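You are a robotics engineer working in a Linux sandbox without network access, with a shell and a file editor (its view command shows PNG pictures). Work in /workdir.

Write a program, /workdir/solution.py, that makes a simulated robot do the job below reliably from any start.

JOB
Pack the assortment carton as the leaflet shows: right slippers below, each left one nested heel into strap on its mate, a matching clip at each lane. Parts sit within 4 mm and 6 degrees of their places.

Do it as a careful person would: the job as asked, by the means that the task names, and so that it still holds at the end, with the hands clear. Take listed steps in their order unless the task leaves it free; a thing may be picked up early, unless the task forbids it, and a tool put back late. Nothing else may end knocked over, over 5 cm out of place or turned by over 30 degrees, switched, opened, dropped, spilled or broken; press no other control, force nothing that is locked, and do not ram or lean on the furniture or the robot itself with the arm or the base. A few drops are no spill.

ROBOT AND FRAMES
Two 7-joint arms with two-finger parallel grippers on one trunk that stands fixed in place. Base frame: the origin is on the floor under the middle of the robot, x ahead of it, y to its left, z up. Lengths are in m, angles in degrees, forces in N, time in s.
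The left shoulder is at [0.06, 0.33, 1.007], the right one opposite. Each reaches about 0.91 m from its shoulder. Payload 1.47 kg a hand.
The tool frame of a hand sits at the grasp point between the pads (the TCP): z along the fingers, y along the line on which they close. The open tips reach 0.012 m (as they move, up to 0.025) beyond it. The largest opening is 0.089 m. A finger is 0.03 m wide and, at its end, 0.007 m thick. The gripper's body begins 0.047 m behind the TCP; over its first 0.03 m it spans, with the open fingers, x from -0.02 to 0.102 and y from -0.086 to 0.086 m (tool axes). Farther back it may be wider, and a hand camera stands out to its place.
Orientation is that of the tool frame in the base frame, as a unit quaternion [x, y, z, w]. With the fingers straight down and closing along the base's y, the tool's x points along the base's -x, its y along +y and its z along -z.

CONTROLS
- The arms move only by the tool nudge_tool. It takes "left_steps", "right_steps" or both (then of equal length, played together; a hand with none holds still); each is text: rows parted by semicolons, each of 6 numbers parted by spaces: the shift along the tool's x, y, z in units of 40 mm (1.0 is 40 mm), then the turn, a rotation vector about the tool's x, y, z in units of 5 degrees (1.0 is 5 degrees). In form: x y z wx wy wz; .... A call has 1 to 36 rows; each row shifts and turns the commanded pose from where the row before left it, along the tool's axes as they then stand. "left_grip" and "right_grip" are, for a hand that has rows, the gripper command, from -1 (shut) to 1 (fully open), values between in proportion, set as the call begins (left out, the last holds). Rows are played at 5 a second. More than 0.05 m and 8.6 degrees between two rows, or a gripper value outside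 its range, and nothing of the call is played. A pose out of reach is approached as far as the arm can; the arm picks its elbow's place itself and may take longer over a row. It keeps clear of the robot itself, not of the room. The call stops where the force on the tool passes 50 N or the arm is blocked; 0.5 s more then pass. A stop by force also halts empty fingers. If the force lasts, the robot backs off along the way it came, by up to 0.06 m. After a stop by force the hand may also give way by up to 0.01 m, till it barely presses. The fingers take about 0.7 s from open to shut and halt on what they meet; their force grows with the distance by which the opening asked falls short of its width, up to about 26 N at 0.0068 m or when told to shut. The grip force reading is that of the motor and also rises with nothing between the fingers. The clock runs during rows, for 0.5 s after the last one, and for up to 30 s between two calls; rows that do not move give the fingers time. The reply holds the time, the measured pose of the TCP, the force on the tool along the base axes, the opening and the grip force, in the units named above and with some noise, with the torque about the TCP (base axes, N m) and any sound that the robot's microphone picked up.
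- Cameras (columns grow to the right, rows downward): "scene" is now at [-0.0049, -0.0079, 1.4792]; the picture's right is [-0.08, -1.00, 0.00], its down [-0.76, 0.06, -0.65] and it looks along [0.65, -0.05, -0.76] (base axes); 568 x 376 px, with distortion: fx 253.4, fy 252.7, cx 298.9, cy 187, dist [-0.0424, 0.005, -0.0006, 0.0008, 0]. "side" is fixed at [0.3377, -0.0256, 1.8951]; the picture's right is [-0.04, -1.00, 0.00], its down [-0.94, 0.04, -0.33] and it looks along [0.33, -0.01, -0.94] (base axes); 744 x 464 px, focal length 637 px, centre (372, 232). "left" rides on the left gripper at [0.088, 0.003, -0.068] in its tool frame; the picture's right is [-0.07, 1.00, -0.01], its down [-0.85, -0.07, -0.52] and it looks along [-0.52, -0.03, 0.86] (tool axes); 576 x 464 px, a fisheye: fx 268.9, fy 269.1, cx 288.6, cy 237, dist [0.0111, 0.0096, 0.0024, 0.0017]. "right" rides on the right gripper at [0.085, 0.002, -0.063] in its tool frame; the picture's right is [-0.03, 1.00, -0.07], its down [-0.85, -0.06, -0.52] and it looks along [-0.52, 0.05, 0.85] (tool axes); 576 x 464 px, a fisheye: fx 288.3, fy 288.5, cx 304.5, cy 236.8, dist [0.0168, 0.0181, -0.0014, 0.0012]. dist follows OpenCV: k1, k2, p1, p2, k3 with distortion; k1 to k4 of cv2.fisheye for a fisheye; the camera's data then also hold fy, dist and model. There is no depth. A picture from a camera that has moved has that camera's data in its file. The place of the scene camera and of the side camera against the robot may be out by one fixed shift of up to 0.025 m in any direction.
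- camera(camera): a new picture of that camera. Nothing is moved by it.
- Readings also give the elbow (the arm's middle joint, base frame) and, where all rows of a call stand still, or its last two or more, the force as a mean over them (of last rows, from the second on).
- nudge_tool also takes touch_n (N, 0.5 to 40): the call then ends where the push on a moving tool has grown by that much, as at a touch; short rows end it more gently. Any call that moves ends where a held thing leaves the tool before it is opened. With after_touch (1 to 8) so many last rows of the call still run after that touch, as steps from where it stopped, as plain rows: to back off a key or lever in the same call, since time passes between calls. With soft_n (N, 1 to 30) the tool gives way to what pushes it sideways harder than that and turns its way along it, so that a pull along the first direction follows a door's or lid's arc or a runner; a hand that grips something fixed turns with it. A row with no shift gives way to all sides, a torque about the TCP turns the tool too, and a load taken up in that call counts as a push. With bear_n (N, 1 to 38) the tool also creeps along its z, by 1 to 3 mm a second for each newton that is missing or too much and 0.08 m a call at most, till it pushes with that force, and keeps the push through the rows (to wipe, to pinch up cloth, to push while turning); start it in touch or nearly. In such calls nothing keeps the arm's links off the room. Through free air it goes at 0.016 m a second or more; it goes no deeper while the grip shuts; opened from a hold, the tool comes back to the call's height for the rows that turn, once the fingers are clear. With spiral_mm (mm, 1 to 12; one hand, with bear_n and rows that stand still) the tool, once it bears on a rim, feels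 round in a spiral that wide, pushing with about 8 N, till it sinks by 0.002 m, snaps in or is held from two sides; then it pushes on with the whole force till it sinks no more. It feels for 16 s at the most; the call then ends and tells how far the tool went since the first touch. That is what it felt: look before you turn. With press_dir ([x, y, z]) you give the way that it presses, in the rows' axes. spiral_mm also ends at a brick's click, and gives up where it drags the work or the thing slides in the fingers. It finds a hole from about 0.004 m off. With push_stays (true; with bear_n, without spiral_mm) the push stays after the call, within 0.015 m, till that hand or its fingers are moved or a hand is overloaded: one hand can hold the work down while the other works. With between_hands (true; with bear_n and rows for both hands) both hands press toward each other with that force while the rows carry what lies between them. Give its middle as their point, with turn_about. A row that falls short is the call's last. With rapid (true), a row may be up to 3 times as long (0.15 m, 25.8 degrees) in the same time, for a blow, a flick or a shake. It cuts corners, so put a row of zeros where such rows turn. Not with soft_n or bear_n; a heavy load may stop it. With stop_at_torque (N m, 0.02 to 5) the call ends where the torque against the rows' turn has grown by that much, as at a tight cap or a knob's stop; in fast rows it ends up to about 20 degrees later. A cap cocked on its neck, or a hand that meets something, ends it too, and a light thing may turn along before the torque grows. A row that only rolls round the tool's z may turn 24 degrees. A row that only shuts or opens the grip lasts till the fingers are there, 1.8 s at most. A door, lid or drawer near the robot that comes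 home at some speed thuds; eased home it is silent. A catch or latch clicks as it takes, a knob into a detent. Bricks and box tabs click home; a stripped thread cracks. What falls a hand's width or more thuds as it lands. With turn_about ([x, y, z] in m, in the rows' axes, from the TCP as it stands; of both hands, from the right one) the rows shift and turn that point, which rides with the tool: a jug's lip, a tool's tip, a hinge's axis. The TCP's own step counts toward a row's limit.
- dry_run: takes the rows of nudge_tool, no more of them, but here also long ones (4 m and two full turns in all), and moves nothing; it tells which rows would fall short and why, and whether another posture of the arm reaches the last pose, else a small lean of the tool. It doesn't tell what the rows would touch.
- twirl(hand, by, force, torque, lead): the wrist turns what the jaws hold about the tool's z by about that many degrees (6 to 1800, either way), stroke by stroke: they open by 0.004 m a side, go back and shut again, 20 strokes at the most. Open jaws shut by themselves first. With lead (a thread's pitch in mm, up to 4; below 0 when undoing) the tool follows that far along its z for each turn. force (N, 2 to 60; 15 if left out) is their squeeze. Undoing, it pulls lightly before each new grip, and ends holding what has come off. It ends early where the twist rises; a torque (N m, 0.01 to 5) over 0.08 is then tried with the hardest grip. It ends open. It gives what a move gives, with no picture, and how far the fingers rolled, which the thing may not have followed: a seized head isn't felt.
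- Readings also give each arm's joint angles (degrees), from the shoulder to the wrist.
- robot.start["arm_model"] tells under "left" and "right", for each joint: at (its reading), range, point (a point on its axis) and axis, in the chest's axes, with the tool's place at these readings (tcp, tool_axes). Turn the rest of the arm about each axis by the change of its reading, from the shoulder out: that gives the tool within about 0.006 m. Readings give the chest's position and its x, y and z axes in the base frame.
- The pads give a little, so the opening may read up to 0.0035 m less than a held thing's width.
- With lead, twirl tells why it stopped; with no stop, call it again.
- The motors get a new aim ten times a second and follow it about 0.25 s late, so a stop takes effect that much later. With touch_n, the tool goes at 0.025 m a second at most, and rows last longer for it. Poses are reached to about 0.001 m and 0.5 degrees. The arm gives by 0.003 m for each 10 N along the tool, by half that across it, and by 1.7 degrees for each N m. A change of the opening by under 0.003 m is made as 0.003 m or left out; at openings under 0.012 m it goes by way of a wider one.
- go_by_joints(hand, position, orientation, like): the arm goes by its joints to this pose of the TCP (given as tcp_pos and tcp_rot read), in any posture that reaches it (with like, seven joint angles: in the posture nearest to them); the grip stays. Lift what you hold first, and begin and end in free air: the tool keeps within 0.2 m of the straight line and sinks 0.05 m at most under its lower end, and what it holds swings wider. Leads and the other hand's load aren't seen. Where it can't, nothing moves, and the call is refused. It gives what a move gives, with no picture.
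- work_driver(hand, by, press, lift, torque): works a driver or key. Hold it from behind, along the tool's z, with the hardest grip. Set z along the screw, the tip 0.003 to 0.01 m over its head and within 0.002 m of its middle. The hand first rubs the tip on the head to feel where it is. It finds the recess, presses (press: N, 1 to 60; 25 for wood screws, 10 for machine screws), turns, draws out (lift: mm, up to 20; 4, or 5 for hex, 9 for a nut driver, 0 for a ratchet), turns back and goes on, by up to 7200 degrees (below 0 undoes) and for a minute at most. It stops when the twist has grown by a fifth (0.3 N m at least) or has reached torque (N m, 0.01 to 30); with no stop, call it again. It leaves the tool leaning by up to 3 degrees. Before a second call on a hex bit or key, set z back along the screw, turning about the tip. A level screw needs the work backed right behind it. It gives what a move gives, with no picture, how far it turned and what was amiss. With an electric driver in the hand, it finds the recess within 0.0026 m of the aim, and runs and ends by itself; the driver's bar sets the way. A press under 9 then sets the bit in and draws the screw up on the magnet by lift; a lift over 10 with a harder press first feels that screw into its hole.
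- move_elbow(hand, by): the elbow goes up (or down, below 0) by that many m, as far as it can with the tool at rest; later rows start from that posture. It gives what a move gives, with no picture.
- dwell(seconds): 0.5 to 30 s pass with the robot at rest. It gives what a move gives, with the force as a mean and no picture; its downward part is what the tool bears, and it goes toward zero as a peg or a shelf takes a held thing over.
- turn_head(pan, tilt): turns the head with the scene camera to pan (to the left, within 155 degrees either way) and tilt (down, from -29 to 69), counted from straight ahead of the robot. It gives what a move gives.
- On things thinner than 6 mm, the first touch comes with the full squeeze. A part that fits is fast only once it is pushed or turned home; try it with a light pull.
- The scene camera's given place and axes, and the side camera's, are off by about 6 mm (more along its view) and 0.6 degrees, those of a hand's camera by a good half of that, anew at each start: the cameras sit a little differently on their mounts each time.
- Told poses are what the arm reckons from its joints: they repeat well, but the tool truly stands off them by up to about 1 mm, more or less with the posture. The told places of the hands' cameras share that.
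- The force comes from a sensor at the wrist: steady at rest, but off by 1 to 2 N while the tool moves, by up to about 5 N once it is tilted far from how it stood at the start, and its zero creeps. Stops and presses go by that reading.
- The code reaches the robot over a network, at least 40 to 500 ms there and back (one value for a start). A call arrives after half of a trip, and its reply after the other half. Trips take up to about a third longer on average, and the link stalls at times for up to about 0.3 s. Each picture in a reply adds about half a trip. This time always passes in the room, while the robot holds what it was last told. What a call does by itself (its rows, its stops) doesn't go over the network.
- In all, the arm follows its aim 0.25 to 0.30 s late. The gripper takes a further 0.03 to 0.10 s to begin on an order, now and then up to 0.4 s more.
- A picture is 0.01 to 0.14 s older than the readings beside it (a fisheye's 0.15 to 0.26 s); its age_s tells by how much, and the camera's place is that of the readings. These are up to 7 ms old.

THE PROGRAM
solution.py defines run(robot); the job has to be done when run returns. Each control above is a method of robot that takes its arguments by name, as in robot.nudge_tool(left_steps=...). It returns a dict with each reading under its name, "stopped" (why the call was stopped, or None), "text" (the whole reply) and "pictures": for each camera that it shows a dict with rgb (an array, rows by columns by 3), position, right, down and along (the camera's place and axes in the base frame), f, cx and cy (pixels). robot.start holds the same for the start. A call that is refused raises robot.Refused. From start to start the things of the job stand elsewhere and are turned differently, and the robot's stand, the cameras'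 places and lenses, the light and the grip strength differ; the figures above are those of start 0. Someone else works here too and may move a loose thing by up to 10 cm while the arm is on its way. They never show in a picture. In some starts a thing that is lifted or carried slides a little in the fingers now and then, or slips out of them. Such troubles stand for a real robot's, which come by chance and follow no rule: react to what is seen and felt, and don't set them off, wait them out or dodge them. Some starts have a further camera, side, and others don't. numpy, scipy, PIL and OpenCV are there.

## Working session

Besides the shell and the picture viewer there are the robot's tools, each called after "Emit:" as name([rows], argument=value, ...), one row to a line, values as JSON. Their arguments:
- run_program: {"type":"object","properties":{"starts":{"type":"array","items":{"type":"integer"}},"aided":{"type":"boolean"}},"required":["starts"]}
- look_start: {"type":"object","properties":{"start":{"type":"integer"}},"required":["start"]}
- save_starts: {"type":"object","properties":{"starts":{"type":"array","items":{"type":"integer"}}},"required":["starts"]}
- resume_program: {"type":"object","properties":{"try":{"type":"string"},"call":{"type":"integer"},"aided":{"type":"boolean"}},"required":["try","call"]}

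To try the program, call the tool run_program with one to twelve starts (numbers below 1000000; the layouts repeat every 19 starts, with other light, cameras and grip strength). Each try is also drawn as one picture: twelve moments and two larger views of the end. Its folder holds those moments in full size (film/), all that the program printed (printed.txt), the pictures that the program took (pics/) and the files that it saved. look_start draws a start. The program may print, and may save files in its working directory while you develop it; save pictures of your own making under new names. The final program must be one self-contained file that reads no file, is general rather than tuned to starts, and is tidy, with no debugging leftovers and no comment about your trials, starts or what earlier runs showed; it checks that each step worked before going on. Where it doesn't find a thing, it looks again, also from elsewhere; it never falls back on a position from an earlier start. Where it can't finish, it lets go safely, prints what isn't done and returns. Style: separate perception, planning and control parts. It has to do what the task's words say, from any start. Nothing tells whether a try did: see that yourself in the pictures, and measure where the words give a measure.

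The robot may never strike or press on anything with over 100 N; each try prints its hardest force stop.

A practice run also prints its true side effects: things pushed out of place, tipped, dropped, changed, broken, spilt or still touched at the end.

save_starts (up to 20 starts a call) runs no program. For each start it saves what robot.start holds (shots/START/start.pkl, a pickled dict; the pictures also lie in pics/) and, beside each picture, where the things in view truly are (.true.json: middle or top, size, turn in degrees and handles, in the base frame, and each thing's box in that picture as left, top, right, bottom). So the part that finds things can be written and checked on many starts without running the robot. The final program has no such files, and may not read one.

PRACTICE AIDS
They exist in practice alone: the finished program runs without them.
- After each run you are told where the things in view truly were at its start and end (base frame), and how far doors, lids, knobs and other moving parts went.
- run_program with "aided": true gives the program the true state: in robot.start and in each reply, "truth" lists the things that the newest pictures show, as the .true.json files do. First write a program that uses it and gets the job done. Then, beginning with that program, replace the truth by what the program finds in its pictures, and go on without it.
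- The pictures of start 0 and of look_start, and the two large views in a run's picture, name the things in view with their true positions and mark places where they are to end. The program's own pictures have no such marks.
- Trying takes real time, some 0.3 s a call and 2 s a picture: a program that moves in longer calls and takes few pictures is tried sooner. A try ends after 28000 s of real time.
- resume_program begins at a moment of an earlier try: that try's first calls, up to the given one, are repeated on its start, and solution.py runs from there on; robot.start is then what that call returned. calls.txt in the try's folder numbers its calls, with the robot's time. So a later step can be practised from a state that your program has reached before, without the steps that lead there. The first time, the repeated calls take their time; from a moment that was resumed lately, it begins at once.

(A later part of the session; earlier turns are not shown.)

```bash
cd /workdir && ./sm 030 | cut -c1-220 | head -120
```

```text
# 116 299|1011 FAIL 64.08 real 1058s slides 0 | 65 FEP part slipped out of fi; 119 NEP fingers met on their w++++++++ | BAD piece d208.9 a92.7; divider d256.3 a1.0; divider d180.7 a1.0 (4)
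# 117 639|2142 FAIL 15.17 real 1940s slides 2 | 65 FEP part slipped out of fi; 201 RD part slipped out of fi; 245 MD part slipped out of fi; 290 LD part slipped out of fi | BAD divider d54.1 a91.0 (1)
# 118 404|1163 OK 0.64 real 1162s slides 4 | 64 FEP part slipped out of fi+; 156 NEP part slipped out of fi; 180 NEP part is not where it s; 264 RD part slipped out of fi; 304 MD part slipped out of fi; 332 MD MISS; 346 
# 119 221|566 OK 0.42 real 523s slides 0 | 151 MD part slipped out of fi; 195 LD part slipped out of fi 
# 120 339|1301 FAIL 68.36 real 1324s slides 1 | 101 NEP part slipped out of fi; 133 NEP TEXT; 133 NEP MISS; 133 NEP left hand did not get ; 134 NEP TEXT; 134 NEP MISS; 134 NEP again left hand did no; 135 NEP TEXT; 135 NE
# 121 198|523 OK 0.43 real 499s slides 0 | 147 MD part slipped out of fi; 172 LD part slipped out of fi 
# 122 235|604 OK 0.64 real 529s slides 0 | 130 RD part slipped out of fi; 171 MD part slipped out of fi 
# 123 299|831 OK 0.28 real 823s slides 2 | 65 FEP part slipped out of fi; 126 NEP part slipped out of fi; 200 RD part slipped out of fi; 221 RD fingers met on their w 
```

```bash
cd /workdir && wc -l src/*.py && cat src/70_job.py
```

```text
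   144 src/10_geometry.py
   203 src/15_shapes.py
    82 src/20_view.py
   175 src/25_fit.py
   396 src/30_find.py
   414 src/40_plan.py
   154 src/60_arm.py
   627 src/70_job.py
  2195 total


class Packer:
    """Does the job, one part after the other, looking before and after each move."""

    def __init__(self, robot):
        self.arms = [Arm(robot, 'right'), Arm(robot, 'left')]
        self.places = packing_list()
        self.bench = None
        self.tries, self.mishaps, self.touch_ups = (collections.Counter() for _ in range(3))
        self.due = []  # the places of the steps that have been begun

    # ---- getting about

    @property
    def cruise(self):
        """A height of the TCP at which an upright load clears the carton."""
        return self.bench.table + 155 if self.bench else 930

    def fly(self, arm, pose, grip=None):
        for other in self.arms:
            if other is not arm and not other.load:
                self.park(other)
        arm.fly(pose, self.cruise, grip)

    def park(self, arm):
        if np.linalg.norm(arm.pose.p - arm.rest.p) > 20:
            arm.fly(arm.rest, self.cruise)

    def rise(self, arm, by, **options):
        arm.go(arm.reach.nearest(arm.pose.shifted(Z * by)), **options)

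    def nearest_arm(self, point):
        return min(self.arms, key=lambda arm: np.linalg.norm(point - arm.reach.shoulder))

    # ---- looking

    def look_at(self, arm, target, distance, heading, lean):
        """Looks from the distance, or from farther off if the hand needs the room."""
        for farther in range(0, 150, 15):
            pose = arm.viewpoint(target, distance + farther, heading, lean)
            if not (self.bench and self.bench.leaflet) or clearance(self.bench, pose, WIDE) > 25:
                break
        self.fly(arm, pose, WIDE)
        return arm.look()

    def look_round(self, target, distance, sides, slant):
        """Views of the target from these bearings, each slanting off the vertical."""
        arm, views = self.nearest_arm(target), []
        azimuth = arm.reach.azimuth(target)
        for side in sorted(wrap(vec(*sides) - azimuth)):
            heading = azimuth + np.clip(side, -90, 90)
            lean = 31 * toward(heading) - slant * toward(azimuth + side)
            views.append(self.look_at(arm, target, distance, heading, lean[:2]))
        return views

    def circle(self, arm, target):
        """Views of the target with the hand turned and leaning in many ways."""
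        return [self.look_at(arm, target, distance, heading - 15 * arm.sign, (ahead, aside * arm.sign))
                for heading, ahead, aside, distance in ((80, 15, 0, 290), (40, 25, -20, 260), (0, 50, 0, 280),
                                                        (0, 31, 0, 320), (-40, 25, 15, 260), (-80, 15, 0, 290))]

    def calibrate(self):
        """Finds the carton, and by it how each hand's camera sits on its mount and how it tints the pictures."""
        aims, found = [vec(700, y, 800) for y in (-30, 120, -180)], []
        for arm in self.arms:
            for aim in aims:
                views = self.circle(arm, aim)
                carton, mount_error = find_carton(views)
                note('found', carton.pose.p, '%.2f %.4f %.2f' % (carton.pose.yaw, carton.scale, carton.match))  #dev
                if carton.match > 0.55:
                    break
            else:
                raise Trouble('the carton was not found')
            found.append((carton, [view.corrected(mount_error) for view in views]))
            aims.insert(0, carton.at(0, 0, CARTON_SIZE[2]))
        *point, yaw, scale = np.mean([np.r_[carton.pose.p, carton.pose.yaw, carton.scale] for carton, _ in found], 0)
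        self.bench = Bench(Thing(CARTON, Pose(point, yaw=yaw), scale))
        for arm, (_, views) in zip(self.arms, found):
            carton, views = fit(self.bench.carton, views, MOUNT_ONLY, reaches=(3, 2, 2))
            arm.mount_error = views[0].told.inverse @ views[0].pose
            arm.cast = np.median(tints_of(carton, views, carton.boxes()), 0)

    def read_leaflet(self):
        views = []
        for arm, y, distance in itertools.product(self.arms, (-100, 50, -220), (290, 350)):
            target = self.bench.carton.at(225, y + distance - 320, 85)
            views.append(self.look_at(arm, target, distance, 0, (55, 0)))
            if self.bench.take_leaflet(views):
                return
        raise Trouble('the leaflet could not be read')

    def survey(self, area, attempt=0):
        """Finds the parts on one side of the carton. Each further attempt looks from elsewhere."""
        arm, middle = self.arms[area > 0], self.bench.carton.pose.p
        dx, dy = ((0, 0), (-50, 50), (50, -40), (0, 110))[attempt % 4]
        views = [self.look_at(arm, middle + (x + dx, area * (y + dy), 0), 310, 0, (lean, 0))
                 for x, y, lean in ((90, 260, 31), (90, 420, 31), (-80, 420, 22), (-80, 260, 22))]
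        low, high = sorted((middle[1] + area * 120, middle[1] + area * 620))
        self.bench.take_stock(views, area, (middle[0] - 240, low), (middle[0] + 320, high))
        note('survey', area, *['\n    %s %.2f %s %s' % (name(p), p.match, p.pose.p.round(), versus(p, *views)) for p in self.bench.parts if self.bench.area_of(p) == area])  #dev

    def foot_down(self, divider):
        """A lying divider, with its foot on the side where close looks at its ends show the corners cut off."""
        arm, evidence = self.nearest_arm(divider.middle), 0
        for end in (-1, 1):
            target = divider.at(end * (DIVIDER_SIZE[0] / 2 - 10), 0, DIVIDER_SIZE[2] / 2)
            evidence += chamfer_evidence(divider, self.look_at(arm, target, 85, 0, (31, 0)), self.bench.boxes())
        return divider.rolled_over(X) if evidence < 0 else divider

    def search(self, guess, bearing_offset):
        """Looks for a missing part round the guessed place, then closely at what resembles it. Returns it, or None."""
        bench = self.bench
        guess = guess.moved(guess.pose.shifted(Z * min(0, bench.table + 66 - guess.middle[2])))
        views = self.look_round(np.r_[guess.middle[:2], bench.table + 20], 290, vec(0, 120, 240) + bearing_offset, 20)
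        bench.review(guess, views)
        for likely in distinct(bench.candidates(guess, views, 190), 3, 50, 180):
            sides = likely.pose.yaw + vec(0, 90, 180, 270)
            closer = self.look_round(likely.middle, 150 + 0.3 * guess.shape.size.max(), sides, 30)
            for thing in distinct(bench.candidates(likely, closer, 90), 3):
                if part := bench.confirmed(thing, closer):
                    return self.foot_down(part) if part.shape is DIVIDER and part.pose.tilt > 50 else part
        return None

    def recover(self, part, attempt):
        """Searches for a missing part where it was last known to be, and from there on over the whole table."""
        grid = [part.moved(Pose(self.bench.carton.at(x, y, 0))) for x in (-95, 95) for y in range(-475, 476, 190)]
        grid.sort(key=lambda guess: np.linalg.norm(guess.middle - part.middle))
        found = next(filter(None, (self.search(guess, 40 * attempt) for guess in [part] + grid)), None)
        self.bench.missing.remove(part)
        self.bench.parts += [found] if found else []
        return found

    def look_into_carton(self, arm, x, y, aside=0):
        views = [self.look_at(arm, self.bench.carton.at(x, y, 40), distance, self.bench.carton.pose.yaw, lean)
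                 for distance, lean in ((220, (11, aside * arm.sign)), (235, (37, -aside * arm.sign)))]
        self.bench.track_carton(views, 3)
        return views

    def follow(self, part, views, radius=3):
        if not self.bench.track(part, views, radius):
            raise Trouble('the part is not where it should be')

    # ---- taking and letting go

    def take(self, arm, part, grasp):
        """Closes the fingers on the part, after a last look at it."""
        def before_part(by):
            hand = part.pose @ grasp.local
            return arm.reach.nearest(hand.shifted(way_out(hand) * by))
        for _ in range(3):
            expected = part.pose.p
            self.fly(arm, before_part(110), WIDE)
            self.follow(part, [arm.look()])
            if np.linalg.norm(part.pose.p - expected) < 8:
                break
        hand = part.pose @ grasp.local
        if arm.reach.slack(hand) < 2:
            raise Trouble('the part is out of reach')
        arm.go(before_part(65), grip=grasp.entry, settle=3)
        if arm.feel(hand, 4) > 3.5:
            self.bench.blocked.append(hand)
            raise Trouble('the fingers met something on their way down')
        if grasp.shut:
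            arm.grip(grasp.width)
        arm.grip(grasp.shut)
        note('grip', 'w%.1f/%.0f' % (arm.opening, arm.squeeze), arm.joints.round(), 'twist %.0f slack %.0f' % (arm.reach.twist(hand), arm.reach.slack(hand)))  #dev
        if not arm.holds(grasp):
            self.bench.blocked.append(hand)
            arm.grip(grasp.entry)
            raise Trouble('the fingers did not find the part')
        lag = arm.pose.inverse(hand.p) * (1, 0, 1)
        arm.load, arm.held, arm.grasp, arm.taken_at = part, grasp.local.inverse.shifted(lag), grasp, hand

    def check_load(self, arm):
        """Looks at the carton below the load and, if the load is a slipper, at how it has sagged or slid."""
        view, load = arm.look(), arm.load
        load.pose = view.hand @ arm.held
        note('load', name(load), 'w%.1f/%.0f' % (arm.opening, arm.squeeze), 'assumed', versus(load, view), 'own t%.0f' % load.pose.tilt)  #dev
        if load.shape in SLIPPERS:
            found = fit_held(load, view, arm.grasp.width)
            note(' seen m%.2f' % found.match, (found.middle - load.middle) @ load.pose.R, rv(load.pose.R.T @ found.pose.R), versus(found, view), 'own t%.0f' % found.pose.tilt)  #dev
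            if found.match > SEEN:
                load.pose, arm.held = found.pose, view.hand.inverse @ found.pose
        self.bench.track_carton([view])

    def hover(self, arm, goal, height):
        """Lifts the load and brings it over its goal, with its origin at this height above the table."""
        self.rise(arm, 70, step=12)
        hand = self.bench.carton.pose @ goal.shifted(Z * (height - goal.p[2])) @ arm.held.inverse
        self.fly(arm, arm.reach.nearest(hand))
        self.check_load(arm)

    def bring(self, arm, pose, force, step=4):
        """Feels the load's way to the pose. Returns how far it stayed short."""
        return arm.feel(arm.reach.eased(pose @ arm.held.inverse), force, step)

    def release(self, arm, pose, opening=None):
        """Lets go of the load, which should then rest at the pose."""
        arm.load.pose, arm.load = pose, None
        if arm.grasp.shut:
            arm.grip(arm.grasp.width - 3)
        arm.grip(opening or arm.grasp.entry)

    def withdraw(self, arm, by=65):
        """Takes the open fingers up and off a part, along their pads."""
        arm.go(arm.reach.nearest(arm.pose.shifted(way_out(arm.pose) * by)), step=12)

    def lower(self, arm, pose):
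        """Lowers the load until it is at the pose or rests on something not far above it."""
        self.bring(arm, pose.shifted(Z * (arm.load.pose.p[2] - pose.p[2] - 8)), 4)
        if self.bring(arm, pose, 4) > (10 if arm.load.shape in SLIPPERS else 35):
            raise Trouble('the part met something on its way down')

    def put_back(self, arm):
        """Returns the load to where it was taken."""
        self.fly(arm, arm.reach.nearest(arm.taken_at.shifted(Z * 75)))
        arm.feel(arm.taken_at, 5)
        self.release(arm, arm.taken_at @ arm.grasp.local.inverse)
        self.withdraw(arm)

    def shift(self, arm, place, goal):
        """Slides the load a little way over what it rests on, or presses it home."""
        pose, soft = self.bench.carton.pose @ goal, arm.load.shape in SLIPPERS
        self.bring(arm, pose.shifted(Z * (2 if soft else 0)), 6 if soft else 25, 3)
        self.bring(arm, pose.shifted(Z * (1 if soft else -6)), 4 if soft else 35, 2)
        self.release(arm, pose)
        self.withdraw(arm)

    def lay_aside(self, arm, place, goal):
        """Lays the load on the table. As it may topple there, it has to be found anew."""
        part, pose = arm.load, self.bench.carton.pose @ goal
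        self.hover(arm, goal, goal.p[2] + 60)
        self.bring(arm, pose, 3)
        self.release(arm, pose)
        self.withdraw(arm)
        self.bench.mislay(part)

    def rake(self, arm, part, press, goal):
        """Draws the part along under the shut fingers. As it may lag or swing, it has to be found anew."""
        self.fly(arm, arm.reach.nearest((part.pose @ press.local).shifted(Z * 110)), WIDE)
        self.follow(part, [arm.look()])
        hand = part.pose @ press.local
        arm.go(arm.reach.nearest(hand.shifted(Z * 65)), grip=0, settle=3)
        if arm.feel(hand.shifted(-Z * 12), 3) < 20:
            arm.wipe((self.bench.carton.pose @ goal @ press.local).shifted(arm.pose.p - hand.p), 4)
        else:
            self.bench.blocked.append(hand)
        self.rise(arm, 70)
        self.bench.mislay(part)

    def unnest(self, arm, place, goal):
        """Draws a left slipper out from under its mate's strap and lays it aside."""
        self.bring(arm, arm.load.pose @ Pose((0, 14, 2)), 4)
        self.lay_aside(arm, place, goal)

    def hand_over(self, arm, goal, onward):
        """Holds the load out, and lets go of it once the other hand has it."""
        self.hover(arm, goal, goal.p[2])
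        self.take(onward.arm, arm.load, onward.grasp)
        onward.arm.taken_at = self.bench.carton.pose @ onward.goal @ onward.grasp.local
        self.release(arm, arm.load.pose)
        self.withdraw(arm)
        self.park(arm)

    # ---- the leaflet's steps

    def put_end_piece(self, arm, place, goal):
        """It is as long as the carton is wide, so it goes in askew and is turned square in a loose grip."""
        bench = self.bench
        self.hover(arm, goal, 90)
        self.lower(arm, bench.carton.pose @ goal)
        square = bench.carton.pose @ Pose(goal.p, yaw=place.yaw)
        self.release(arm, square, arm.opening + 4.5)
        arm.feel(square @ arm.grasp.local, 8)
        arm.grip(0)
        arm.grip(arm.grasp.entry)
        self.withdraw(arm)

    def pull_end_piece(self, arm, part, place):
        """Pulls it to the near wall between open fingers, low down so that it stays upright."""
        bench, frame = self.bench, self.bench.carton.pose
        floor, half = FLOOR * bench.scale, END_PIECE_SIZE[1] * bench.scale / 2

        def pulling(x):
            return frame @ at_tips(vec(x + half + 15, 0, floor + 3), hand_rotation(0), 70)
        start = pulling(frame.inverse(part.pose.p)[0] + 8)
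        self.fly(arm, arm.reach.nearest(start.shifted(Z * 85)), 70)
        if arm.feel(start, 4) < 4:
            arm.feel(pulling(place.point[0] * bench.scale - 3), 5)
< truncated lines 300-337 >
..., place, goal):
        bench = self.bench
        self.hover(arm, goal, 85)
        for along in (0, 3, -3, 6, -6, 10, -10):
            pose = bench.carton.pose @ goal.shifted(X * along)
            self.bring(arm, pose.shifted(Z * (75 if along == 0 else 62)), 6)
            if self.bring(arm, pose, 7, 3) < 33:
                break
        else:
            raise Trouble('the divider did not go into its grooves')
        self.bring(arm, pose.shifted(-Z * 4), 15, 2)
        self.release(arm, bench.carton.pose @ goal)
        self.withdraw(arm, 50)

    def put_slipper(self, arm, place, goal):
        self.hover(arm, goal, 88)
        self.lower(arm, self.bench.carton.pose @ goal)
        self.release(arm, self.bench.carton.pose @ toe_up(goal, -goal.tilt))
        self.withdraw(arm)

    def push_slipper(self, arm, part, place):
        """Pushes a right slipper along its lane by its strap's rear edge, steering it with two fingers by sight."""
        bench, edge = self.bench, vec(-0.7, STRAP_REAR * self.bench.scale, 29)

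        def pushing(lean):
            behind = (15 - (44 * bench.scale - edge[2]) * sin(lean)) / cos(lean)
            return at_tips(edge - Y * behind, hand_rotation(90, (0, lean)), 14)
        run_up = part.pose @ Pose(-Y * 12)
        contact = next((pushing(lean) for lean in range(20, 40, 2)
                        if all(arm.reach.covers(pose @ pushing(lean)) for pose in (run_up, place.pose(bench)))),
                       pushing(40))
        self.fly(arm, arm.reach.nearest((run_up @ contact).shifted(Z * 70)), 14)
        if arm.feel(run_up @ contact, 4) > 4:
            raise Trouble('the fingers met something on their way down')
        arm.feel(part.pose @ contact, 4)
        drift = Pose()
        for back in (32, 14, 4):
            if (place.point - bench.local(part.pose.p))[0] > back + 4:
                aim = part.pose = place.pose(bench, (-back, 0, 0))
                arm.feel(aim @ drift.inverse @ contact, 5)
                if bench.track(part, [arm.look()]):
                    drift = drift @ aim.inverse @ part.pose
                    drift = Pose(np.clip(drift.p, -2.5, 2.5) * (1, 1, 0), yaw=np.clip(drift.yaw, -6, 6))
                    note(' drift', (aim.inverse @ part.pose).p[:2], '%.1f' % (aim.inverse @ part.pose).yaw, drift.p[:2], '%.1f' % drift.yaw)  #dev
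        part.pose = place.pose(bench)
        arm.feel(part.pose @ drift.inverse @ contact, 5)
        arm.go(arm.pose.shifted(-12 * part.pose.R[:, 1]), step=6)
        self.rise(arm, 70)

    def pull_slipper(self, arm, part, place):
        """Pulls a right slipper back by its strap's front edge, so that it can be pushed anew."""
        bench = self.bench
        contact = at_tips(vec(0, STRAP_FRONT, 22) * bench.scale + (0, 15, 7.5), hand_rotation(90, (0, 30)), 20)
        room = 35 * bench.scale - 29.5 - (bench.local(part.pose.p) - place.point)[0]
        start = arm.reach.eased(part.pose @ Pose(Y * min(3, room)) @ contact)
        self.fly(arm, arm.reach.nearest((start @ Pose(-Z * 32)).shifted(Z * 40)), 20)
        arm.feel(start @ Pose(-Z * 32), 4)
        if arm.feel(start, 4) > 10:
            raise Trouble('the fingers met something on their way down')
        part.pose = place.pose(bench, (-48, 0, 0))
        arm.feel(place.pose(bench, (-50, 0, 0), -3) @ contact, 5)
        self.rise(arm, 70)

    def nest_slipper(self, arm, place, goal):
        """Heel down it passes behind its mate's strap and slides under it. Once it lies, a light pinch centres it."""
        def tipped(back, up, angle):
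            return toe_up(place.pose(self.bench, (-back, 0, up)), angle)
        self.hover(arm, goal.shifted(-X * 15), 88)
        self.bring(arm, tipped(15, 48, 10), 4)
        for step in ((15, 3, 10), (10, 0, 10), (0, 0, 4), (0, 0.5, 0.5)):
            if self.bring(arm, tipped(*step), 4, 3) > 4:
                self.bring(arm, tipped(20, 6, 10), 4)
                raise Trouble('the slipper met something on its way in')
        self.release(arm, place.pose(self.bench), arm.grasp.width + 5)
        arm.grip(arm.grasp.width - 2)
        arm.grip(arm.grasp.entry)
        self.withdraw(arm)

    def put_clip(self, arm, place, goal):
        bench = self.bench
        self.hover(arm, goal, 100)
        for across in (0, 1.5, -1.5, 3, -3):
            pose = bench.carton.pose @ goal.shifted(X * across)
            self.bring(arm, pose.shifted(Z * 30), 6)
            if self.bring(arm, pose.shifted(-Z * 4), 16, 2) < 16:
                break
        else:
            raise Trouble('the clip did not go over the wall')
        self.release(arm, bench.carton.pose @ goal)
        self.withdraw(arm, 50)

    # ---- the job

    def part_for(self, place):
        """The part for this place: the nearest that is in no other place. One that lies fallen on the table waits."""
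        bench = self.bench
        free = [part for part in bench.parts if place.takes(part)
                and not any(other.holds(bench, part, ROUGHLY) for other in self.places if other is not place)]
        return min(free, default=None,
                   key=lambda part: (part.pose.tilt > 15 and bench.area_of(part) != 0, place.error(bench, part)[0]))

    def cover_of(self, place):
        """The left slipper that lies over a right slipper's place, or None."""
        upper = [other for other in self.places if other.shape is LEFT_SLIPPER and other.lane == place.lane]
        covered = place.shape is RIGHT_SLIPPER and upper[0].filled(self.bench, ROUGHLY)
        return self.part_for(upper[0]) if covered else None

    def options(self, place, part):
        """Carries for the part, each with the way to end it, in the order of preference."""
        bench, arms = self.bench, self.arms
        put = {END_PIECE: self.put_end_piece, DIVIDER: self.put_divider, RIGHT_SLIPPER: self.put_slipper,
               LEFT_SLIPPER: self.nest_slipper, CLIP: self.put_clip}[part.shape]
        if not place.takes(part):
            yield righting_carry(bench, arms, part, -3), self.unnest
            return
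        if place.holds(bench, part, ROUGHLY) or part.shape is RIGHT_SLIPPER and in_line(bench, part, place):
            grasps = grasps_for(part, pitches=(13, 9, 5, 0))
            yield best_carry(bench, arms, part, grasps, seats(bench, part, place), 0, limit=90), self.shift
        yield direct_carry(bench, arms, part, place), put
        if part.shape in SLIPPERS:
            yield staging_carry(bench, arms, part, place), self.put_slipper
            if bench.area_of(part) and part.pose.tilt < 5:
                yield raking_carry(bench, arms, part, grasps_for(part) + grasps_for(part, TOE_SPAN)), None
        elif part.shape.lit:
            yield handover_carry(bench, arms, part, place), put
        yield righting_carry(bench, arms, part, 0), self.lay_aside
        yield raking_carry(bench, arms, part, [*pinches_for(bench, part), *grasps_for(part)]), None
        yield righting_carry(bench, arms, part, -3), self.lay_aside

    def carry(self, place, part):
        """Carries the part to its place or a stage toward it. Returns the arm that had it last."""
        bench = self.bench
        carry, put = next((option for option in self.options(place, part) if option[0]), (None, None))
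        if not carry:
            bench.blocked.clear()
            raise Trouble('no hand can take the part')
        note('carry', carry.arm.side, put.__name__ if put else 'rake', 'HANDOVER' * bool(carry.onward), 'lean %.0f' % carry.grasp.lean, 'w%.0f gcost %.0f cost %.0f' % (carry.grasp.width, carry.grasp.cost, carry.cost), carry.goal.p.round(), round(carry.goal.yaw), 't%.0f' % carry.goal.tilt)  #dev
        if not put:
            self.rake(carry.arm, part, carry.grasp, carry.goal)
            return carry.arm
        self.take(carry.arm, part, carry.grasp)
        if carry.onward:
            self.hand_over(carry.arm, carry.goal, carry.onward)
            carry = carry.onward
        try:
            put(carry.arm, place, carry.goal)
        finally:
            if carry.arm.load:
                bench.blocked.append(bench.carton.pose @ carry.goal @ carry.grasp.local)
        return carry.arm

    def advance(self, place, part):
        """Does the next thing that brings the part to its place, and looks at the outcome."""
        bench = self.bench
        arm = self.nearest_arm(place.pose(bench).p)
        self.touch_ups[place] += place.holds(bench, part, ROUGHLY)
        if wants_pull(bench, part, place):
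            self.pull_slipper(arm, part, place)
        elif not wants_push(bench, part, place):
            arm = self.carry(place, part)
        elif part.shape is END_PIECE:
            (self.push_end_piece if place.point[0] > 0 else self.pull_end_piece)(arm, part, place)
        else:
            self.push_slipper(arm, part, place)
        if part in bench.parts and not bench.area_of(part):
            self.check(arm, place, part)

    def check(self, arm, place, part):
        """Looks at a part in the carton, and at its mate, which it may have moved."""
        bench = self.bench
        x, y, _ = bench.local(part.pose.p)
        views = self.look_into_carton(arm, 0.5 * x, y)
        for mate in bench.parts:
            if {mate.shape, part.shape} == set(SLIPPERS) and mate.lane == part.lane and not bench.area_of(mate):
                bench.track(part, views, 5)
                bench.track(mate, views, 5)
                note('mate', bench.local(mate.pose.p) - place.point * (-1, 1, 1), '%.1f' % wrap(mate.pose.yaw - place.pose(bench).yaw, 180))  #dev
        self.follow(part, views, 5)
        note('at', bench.local(part.pose.p) - place.point, '%.1f' % wrap(part.pose.yaw - place.pose(bench).yaw, part.shape.period))  #dev

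    def inspect(self):
        """Looks over everything in the carton. What is not seen where it should be counts as missing."""
        bench = self.bench
        for arm in self.arms:
            views = self.look_into_carton(arm, -30, arm.sign * LANE_PITCH, 12)
            for part in bench.parts[:]:
                if not bench.area_of(part) and arm.sign * bench.local(part.pose.p)[1] > -10 * arm.sign:
                    if part.shape.lit: note('present', name(part), '%.2f' % match_of(part, views, bench.boxes(part)))  #dev
                    unmoved = part.shape.lit and match_of(part, views, bench.boxes(part)) > 0.25
                    if not unmoved and not bench.track(part, views):
                        bench.mislay(part)

    def free_hands(self):
        """Gets both hands empty and up."""
        for arm in self.arms:
            for _ in range(3):
                try:
                    if arm.load:
                        self.put_back(arm)
                    elif arm.pose.p[2] < self.cruise - 30:
                        self.withdraw(arm)
                    break
                except Trouble:
                    note('TROUBLE again', __import__('sys').exc_info()[1])  #dev
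                    continue

    def look_for(self, place):
        """Searches for a part that has gone missing. If none has, but the place has no part, takes stock anew."""
        bench, attempt = self.bench, self.mishaps[place]
        if lost := next(filter(place.takes, bench.missing), None):
            self.mishaps[place] += 3 * (not self.recover(lost, attempt))
            return
        for area in (-1, 1):
            self.survey(area, self.tries[place])
        if not self.part_for(place):
            bench.missing.append(Thing(place.shape, place.pose(bench), bench.scale, lane=place.lane))

    def work_on(self, place):
        """Takes one step toward filling the place. After a mishap, the part has to be found anew."""
        for arm in self.arms:
            with contextlib.suppress(Trouble):
                if arm.wound_up:
                    self.park(arm)
                    arm.unwind()
        part = None if any(map(place.takes, self.bench.missing)) else self.cover_of(place) or self.part_for(place)
        self.tries[place] += 1
        try:
            if part:
                self.advance(place, part)
            else:
                self.look_for(place)
        except Trouble:
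            note('TROUBLE', __import__('sys').exc_info()[1])  #dev
            self.mishaps[place] += 1
            self.free_hands()
            self.bench.mislay(part)

    def done(self, place):
        """Whether the place is filled. The more often it has been touched up, the less neatness will do."""
        tolerances = (NEATLY, WELL_ENOUGH, WELL_ENOUGH, AS_ASKED, AS_ASKED, AS_ASKED, ROUGHLY)
        if not place.filled(self.bench, tolerances[min(self.touch_ups[place], len(tolerances) - 1)]):
            return False
        self.touch_ups[place] = max(self.touch_ups[place], 1)
        return True

    def next_place(self):
        """A place of the first unfinished step. One that keeps failing gives way to the others of its step."""
        unfilled = [place for place in self.due if not self.done(place)]
        step = [place for place in unfilled if place.shape is unfilled[0].shape]
        place = min(step, key=lambda place: self.mishaps[place] // 5, default=None)
        if place and (self.tries[place] >= 36 or self.mishaps[place] >= 9):
            raise Trouble(f'the {place.name} could not be brought into its place')
        return place

    def do_step(self, shape):
        """Fills the places for one kind of part. After a mishap, and after the last step, all is looked over."""
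        self.due += [place for place in self.places if place.shape is shape]
        for _ in range(3):
            mishaps = sum(self.mishaps.values())
            while place := self.next_place():
                note('==', place.name); snapshot(self)  #dev
                self.work_on(place)
            if shape is CLIP or sum(self.mishaps.values()) > mishaps:
                note('== inspect'); snapshot(self)  #dev
                self.inspect()
            if not self.next_place():
                break

    def prepare(self):
        for arm in self.arms:
            arm.unwind()
        self.calibrate()
        self.read_leaflet()
        self.survey(-1)
        self.survey(1)

    def pack(self):
        for shape in dict.fromkeys(place.shape for place in self.places):
            self.do_step(shape)

    def leave(self):
        """Takes the hands clear of the work and tells what is not done."""
        self.free_hands()
        for arm in self.arms:
            with contextlib.suppress(Trouble):
                self.park(arm)
        undone = [place.name for place in self.places if not (self.bench and place.filled(self.bench, AS_ASKED))]
        print(f'Not in place: {", ".join(undone)}.' if undone else 'The carton is packed.')


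def run(robot):
    robot = Spy(robot)  #dev
    packer = Packer(robot)
    try:
        packer.prepare()
        packer.pack()
    except Trouble as trouble:
        print(f'Stopped: {trouble}.')
    packer.leave()
    verdict(packer)  #dev
```

```bash
cd /workdir && ./seg 030_start116 60 300 170 | grep -v "votes\|carton \|^0\." | head -90
```

```text
61|146 grip w15.6/29 [13 39 -11 93 9 49 4] twist -10 slack 119
63|150 SABOTAGE piece [664 -294 868]
64|151 EXTRA {'heard': 'thud'}
64|151 TEXT heard: thud [18 36 -14 80 9 65 29]
65|152 TROUBLE the part has slipped out of the fingers
65|152 == far end piece
71|165 track piece 0.81 [-0.8 0.3 -0.1] t0 T[0.6 0.4 0.5] y0.0 t0
71|165 cands piece
79|200 cands piece
79|200 confirm piece 0.77 [-10 -165 24] [0 -0.4 0.9] y-6 T[0.5 -0.1 0.7] y0.1 t26 None
79|200 == far end piece
79|200 carry right put_end_piece lean 0 w16 gcost 0 cost 19 [36 0 4] -65 t0
81|226 track piece 0.91 [0.3 0.1 -0 ] t0 T[0.2 0.3 0.5] y0.0 t0
84|234 grip w15.6/28 [0 39 -3 93 2 48 3] twist -4 slack 115
87|240 load piece w15.6/28 assumed T[-0.5 -0.1 0.1] y-0.1 t0 own t0
98|264 track piece 0.82 [-0.1 0.6 0.1] t0 T[-0.1 -0.4 0.1] y-0.3 t0
98|264 at [-93.5 0.1 0.1] -0.3
98|264 == far end piece
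108|294 felt [0.7 -3.3 -1.1] [-0 0 0.3] 1 True
114|303 track piece 0.61 [0.4 0.1 -0 ] t0 T[-0.3 0.2 0.3] y-0.0 t0
114|303 at [0.1 -0.3 -0 ] 0.0
114|303 == near end piece
114|303 carry right put_end_piece lean 0 w16 gcost 10 cost 134 [-57 0 4] 65 t0
116|308 track piece 0.80 [1.8 -1.9 -0.9] t26 T[-1.2 1 1.2] y0.2 t24
119|315 felt [0.3 -1.2 -11.6] [0.3 0.6 -0.1] 1 True
119|315 TROUBLE the fingers met something on their way down
120|317 == near end piece
126|331 cands piece
134|367 cands piece
134|367 confirm piece 0.74 [-12 -165 24] [0 -0.4 0.9] y-6 T[0.6 0.2 0.4] y0.0 t23 None
134|367 == near end piece
134|367 carry right put_end_piece lean 0 w16 gcost 0 cost 145 [-57 0 4] 65 t0
136|394 track piece 0.80 [1.1 -0.5 -0.2] t23 T[-0.5 0.7 0.6] y-0.1 t23
139|401 felt [-1.1 -2.3 -18.6] [0.3 -0.1 -0.2] 1 True
139|401 TROUBLE the fingers met something on their way down
140|403 == near end piece
146|417 cands piece
154|450 cands piece
154|450 confirm piece 0.74 [-12 -165 24] [0 -0.4 0.9] y-6 T[0.8 0.1 0.3] y0.0 t23 None
154|450 == near end piece
154|450 carry right put_end_piece lean 0 w16 gcost 5 cost 152 [-57 0 4] 65 t0
156|476 track piece 0.80 [1.4 -0.4 -0.2] t23 T[-0.6 0.6 0.5] y-0.1 t23
159|483 felt [0.7 -0.9 -16.7] [0.5 0.5 0.1] 1 True
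159|483 TROUBLE the fingers met something on their way down
160|485 == near end piece
166|499 cands piece
174|534 cands piece
174|534 confirm piece 0.74 [-12 -165 24] [0 -0.4 0.9] y-6 T[0.5 0.1 0.1] y0.0 t23 None
174|534 == near end piece
174|534 carry right put_end_piece lean 10 w16 gcost 10 cost 161 [-57 0 4] 65 t0
176|558 track piece 0.81 [0.9 -0.4 -0.2] t23 T[-0.3 0.4 0.3] y0.1 t23
179|564 felt [3.8 -2.2 -20.2] [0.3 -0.1 0 ] 1 True
179|564 TROUBLE the fingers met something on their way down
180|567 == near end piece
186|580 cands piece
194|614 cands piece
194|614 confirm piece 0.74 [-12 -165 24] [0 -0.4 0.9] y-6 T[0.7 -0.1 0.3] y-0.0 t22 None
194|614 == near end piece
197|641 carry right put_end_piece lean 5 w16 gcost 15 cost 165 [-57 0 4] 65 t0
199|644 track piece 0.81 [0.8 -0.3 -0.1] t22 T[-0 0.3 0.5] y0.0 t22
202|652 felt [0.6 -1 -12.7] [0.3 0.3 0 ] 1 True
202|652 TROUBLE the fingers met something on their way down
203|654 == near end piece
209|667 cands piece
217|701 cands piece
217|701 confirm piece 0.73 [-12 -165 24] [0 -0.4 0.9] y-6 T[0.7 0 0.1] y0.0 t22 None
217|701 == near end piece
220|728 carry right put_end_piece lean 10 w16 gcost 15 cost 167 [-57 0 4] 65 t0
222|731 track piece 0.82 [-0.1 -0.4 -0.1] t22 T[0.8 0.4 0.2] y-0.0 t22
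225|739 felt [2.7 -2.2 -16.2] [0.3 -0.1 -0 ] 1 True
225|739 TROUBLE the fingers met something on their way down
226|740 == near end piece
232|754 cands piece
240|788 cands piece
240|788 confirm piece 0.74 [-12 -165 24] [0 -0.4 0.9] y-6 T[0.6 -0 0.2] y0.0 t22 None
240|788 == near end piece
243|816 carry right put_end_piece lean 20 w16 gcost 20 cost 169 [-57 0 4] 65 t0
245|820 track piece 0.82 [0.1 -0.2 -0.1] t22 T[0.5 0.2 0.3] y0.0 t22
248|827 felt [8.5 -1.5 -23.4] [0.2 0.1 0.1] 1 True
248|827 TROUBLE the fingers met something on their way down
249|829 == near end piece
255|843 cands piece
263|877 cands piece
263|877 confirm piece 0.73 [-12 -165 24] [0 -0.4 0.9] y-6 T[0.8 -0 0.1] y-0.0 t22 None
263|877 == near end piece
266|905 carry right put_end_piece lean 0 w16 gcost 25 cost 167 [-57 0 4] 65 t0
268|908 track piece 0.80 [0.6 -0.4 -0.2] t22 T[0.2 0.4 0.3] y-0.1 t22
271|915 felt [0.6 -0.9 -21.6] [0.2 -0 -0.1] 1 True
271|915 TROUBLE the fingers met something on their way down
272|917 == near end piece
```

```bash
cd /workdir && sed -n 298,340p src/70_job.py; cat src/60_arm.py
```

```text
        floor, half = FLOOR * bench.scale, END_PIECE_SIZE[1] * bench.scale / 2
        now, end = frame.inverse(part.pose.p)[0], place.point[0] * bench.scale

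        def pushing(x, lean, opening=0):
            """The upper edge of the lower fingertip, or of both shut tips, touches the piece."""
            edge = vec(x - half, 0, floor + 1.5 + (7 if opening else 14) * sin(lean))
            tips = edge + vec(cos(lean), 0, sin(lean)) * (opening / 2 if opening else -7)
            return frame @ at_tips(tips, hand_rotation(-90 * arm.sign, (lean, 0)), opening)
        lean = next((a for a in range(15, 45, 2) if arm.reach.covers(pushing(end + 4, a))), 45)
        cage = 2 * half * cos(lean) + END_PIECE_SIZE[2] * sin(lean) + 7
        if now < end - 50:
            start = pushing(now - 4, 0 if arm.reach.covers(pushing(now, 0, cage).shifted(Z * 75)) else 10, cage)
            self.fly(arm, start.shifted(Z * 75), cage)
            if arm.feel(start, 4) > 3:
                raise Trouble('the fingers met something on their way down')
            arm.feel(pushing(now + 15, lean, cage), 5)
            now = end + 2 * half - (cage + 13) * cos(lean) - 3
            arm.feel(pushing(now, lean, cage), 5)
            part.pose = place.pose(bench, ((now - end) / bench.scale, 0, 0))
            arm.go(arm.pose @ Pose(-Z * 55), step=10)
            arm.grip(0)
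        else:
            self.fly(arm, pushing(now - 6, lean) @ Pose(-Z * 100), 0)
        arm.feel(pushing(now - 6, lean) @ Pose(-Z * 45), 4)
        if arm.feel(pushing(now - 6, lean), 4) < 3:
            arm.feel(pushing(end + 3, lean), 5)
            part.pose = place.pose(bench)
        arm.go(arm.pose @ Pose(-Z * 30), step=10)
        self.rise(arm, 80)

    def put_divider(self, arm, place, goal):
        bench = self.bench
        self.hover(arm, goal, 85)
        for along in (0, 3, -3, 6, -6, 10, -10):
            pose = bench.carton.pose @ goal.shifted(X * along)
            self.bring(arm, pose.shifted(Z * (75 if along == 0 else 62)), 6)
            if self.bring(arm, pose, 7, 3) < 33:
                break
        else:
            raise Trouble('the divider did not go into its grooves')
        self.bring(arm, pose.shifted(-Z * 4), 15, 2)
        self.release(arm, bench.carton.pose @ goal)
        self.withdraw(arm, 50)


# ======================================================================================================
# Control
# ======================================================================================================


class Arm:
    """One arm with its gripper and its camera."""

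    def __init__(self, robot, side):
        self.robot, self.side = robot, side
        self.sign = 1 if side == 'left' else -1
        self.reach = Reach(self.sign)
        self.rest = Pose((560, 520 * self.sign, 990), hand_rotation(20 * self.sign))
        self.mount_error, self.cast = Pose(), np.zeros(2)
        self.load = self.held = self.grasp = self.taken_at = None  # `held` is the load's pose in the hand's frame
        self.wait(0.5)
        self.mount = self.pose.inverse @ self._picture().told

    def _call(self, control, **arguments):
        """Works one of the robot's controls and takes its readings. Returns why it stopped short, or None."""
        try:
            reply = control(**arguments)
        except self.robot.Refused as refusal:
            raise Trouble(f'the robot refused a move: {refusal}') from refusal

        def reading(name):
            return np.array(reply[f'{self.side}_{name}'], float)
        self.pose = Pose(1000 * reading('tcp_pos'), Rotation.from_quat(reading('tcp_rot')).as_matrix())
        self.opening, self.squeeze = 1000 * float(reading('grip_width')), float(reading('grasp_force'))
        self.joints = reading('joint angles')
        self.force = reading('contact_force'); heard(self, reply)  #dev
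        return reply['stopped'] or ('it fell short' if 'out of reach' in reply['text'] else None)

    def _picture(self):
        return View(self.robot.camera(camera=self.side)['pictures'][self.side], self.pose, self.opening)

    def wait(self, seconds):
        self._call(self.robot.dwell, seconds=seconds)

    def look(self):
        view = self._picture()
        view.hand, view.cast = view.told @ self.mount.inverse, self.cast
        keep(self, view)  #dev
        return view.corrected(self.mount_error)

    @property
    def wound_up(self):
        return abs(self.joints[2]) > 50 or abs(self.joints[4]) > 80 or self.joints[5] < 0

    def viewpoint(self, target, distance, heading, lean):
        """The pose that aims the camera at the target; the hand leans out or in as far as the reach demands."""
        for extra in sorted(range(-39, 40, 3), key=abs):
            R = hand_rotation(heading, vec(*lean) + extra * self.reach.outward(target)[:2])
            pose = Pose(target - R @ self.mount((0, -0.1 * distance, distance)), R)
            if self.reach.slack(pose) > 15 and not self.reach.cramped(pose):
                break
        return self.reach.nearest(pose)

    def _path(self, poses, step, swing):
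        """Poses along straight lines. The camera side never swings through the wrist's dead zone at the back."""
        path = []
        for start, end in zip((self.pose,) + poses, poses):
            h0, h1 = (self.reach.azimuth(pose.p) + self.reach.twist(pose) for pose in (start, end))
            l0, l1 = (heading_and_lean(pose.R)[1] for pose in (start, end))
            count = int(np.ceil(max(np.linalg.norm(end.p - start.p) / step,
                                    (abs(h1 - h0) + np.linalg.norm(l1 - l0)) / swing, 1)))
            path += [Pose(start.p + t * (end.p - start.p), hand_rotation(h0 + t * (h1 - h0), l0 + t * (l1 - l0)))
                     for t in np.arange(1, count + 1) / count]
        return path

    def _play(self, path, grip=None, **options):
        """Plays the path. Returns why the robot stopped short, or None."""
        if grip is not None:
            options[f'{self.side}_grip'] = float(np.clip(2 * grip / WIDE - 1, -1, 1))
        while path:
            rows, start = [], self.pose
            for before, after in zip([start] + path, path[:36]):
                change = before.inverse @ after
                spin = Rotation.from_matrix(change.R).as_rotvec(degrees=True)
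                rows.append(' '.join('%.5f' % value for value in np.r_[change.p / 40, spin / 5]))
            stopped = self._call(self.robot.nudge_tool, **{f'{self.side}_steps': '; '.join(rows)}, **options)
            slid = stopped and 'left the tool' in stopped
            if slid or self.load and not self.holds(self.grasp):
                self.wait(0.5)
            if self.load:
                self.load.pose = (self.pose if slid or self.holds(self.grasp) else start) @ self.held
                if not self.holds(self.grasp):
                    self.load = None
                    raise Trouble('the part has slipped out of the fingers')
            if not stopped:
                path = path[36:]
            elif slid:
                gaps = [np.linalg.norm(pose.p - self.pose.p) + 3 * angle_of(pose.R.T @ self.pose.R) for pose in path]
                ahead = min(np.argmin(gaps[:36]) + 1, len(path) - 1)
                path = self._path((path[ahead],), 25, 7) + path[ahead + 1:]
            else:
                return stopped
        return None

    def go(self, *poses, step=35, swing=7, settle=0, grip=None):
        """Moves through free air."""
        path = self._path(poses, step, swing)
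        stopped = self._play(path + path[-1:] * settle, grip)
        if stopped or np.linalg.norm(self.pose.p - poses[-1].p) > (4 if settle else 6): note('MISS', stopped, poses[-1].inverse(self.pose.p), self.joints.round())  #dev
        if stopped:
            raise Trouble(f'the {self.side} hand did not get where it was sent')

    def feel(self, pose, force, step=4):
        """Moves toward the pose until the hand meets this force twice at one spot. Returns how far it stayed short."""
        short = np.inf
        for _ in range(4):
            stopped = self._play(self._path((pose,), step, 3), touch_n=force)
            before, short = short, np.linalg.norm(pose.p - self.pose.p)
            if not stopped or before - short < 1.5:
                break
        if stopped or _ or short > 1.8: note('  felt', pose.inverse(self.pose.p), rv(pose.R.T @ self.pose.R), _, bool(stopped))  #dev
        return short

    def wipe(self, pose, force):
        """Moves toward the pose while it bears down with this force."""
        self._play([self.pose] * 3 + self._path((pose,), 4, 2), bear_n=force, press_dir=(-self.pose.R[2]).tolist(),
                   touch_n=force + 12)

    def grip(self, opening):
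        """Opens or shuts the fingers until they are there or squeeze something."""
        for _ in range(3):
            self._play([self.pose] * 5, opening)
            if abs(self.opening - opening) < 3.5 or self.opening > opening and self.squeeze > 5:
                break

    def holds(self, grasp):
        return 0.4 * grasp.width < self.opening < grasp.width + 3 and self.squeeze > 1.2

    def fly(self, pose, height, grip=None):
        """Goes to the pose, crossing the table no lower than the height, or higher if the load hangs far down."""
        way = [pose]
        if self.load:
            droop = max(step.p[2] - self.load.moved(step @ self.held).lowest
                        for step in [self.pose] + self._path((pose,), 100, 10))
            height += max(0, droop - 65)
        if np.linalg.norm((pose.p - self.pose.p)[:2]) > 12 or angle_of(pose.R.T @ self.pose.R) > 8:
            way = [self.reach.nearest(end.shifted(Z * (height - end.p[2])))
                   for end in (self.pose, pose) if end.p[2] < height - 1] + way
        self.go(*way, step=25 if self.load else 40, settle=3, grip=grip)

    def unwind(self):
        """Goes to the rest pose in a plain posture, with the wrist far from its limits."""
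        self._call(self.robot.go_by_joints, hand=self.side, position=(self.rest.p / 1000).tolist(),
                   orientation=Rotation.from_matrix(self.rest.R).as_quat().tolist(),
                   like=[20 * self.sign, 15, 0, 100, 0, 65, 0])
        self.wait(0.5)
        note('unwound', self.rest.inverse(self.pose.p), self.joints.round())  #dev
```

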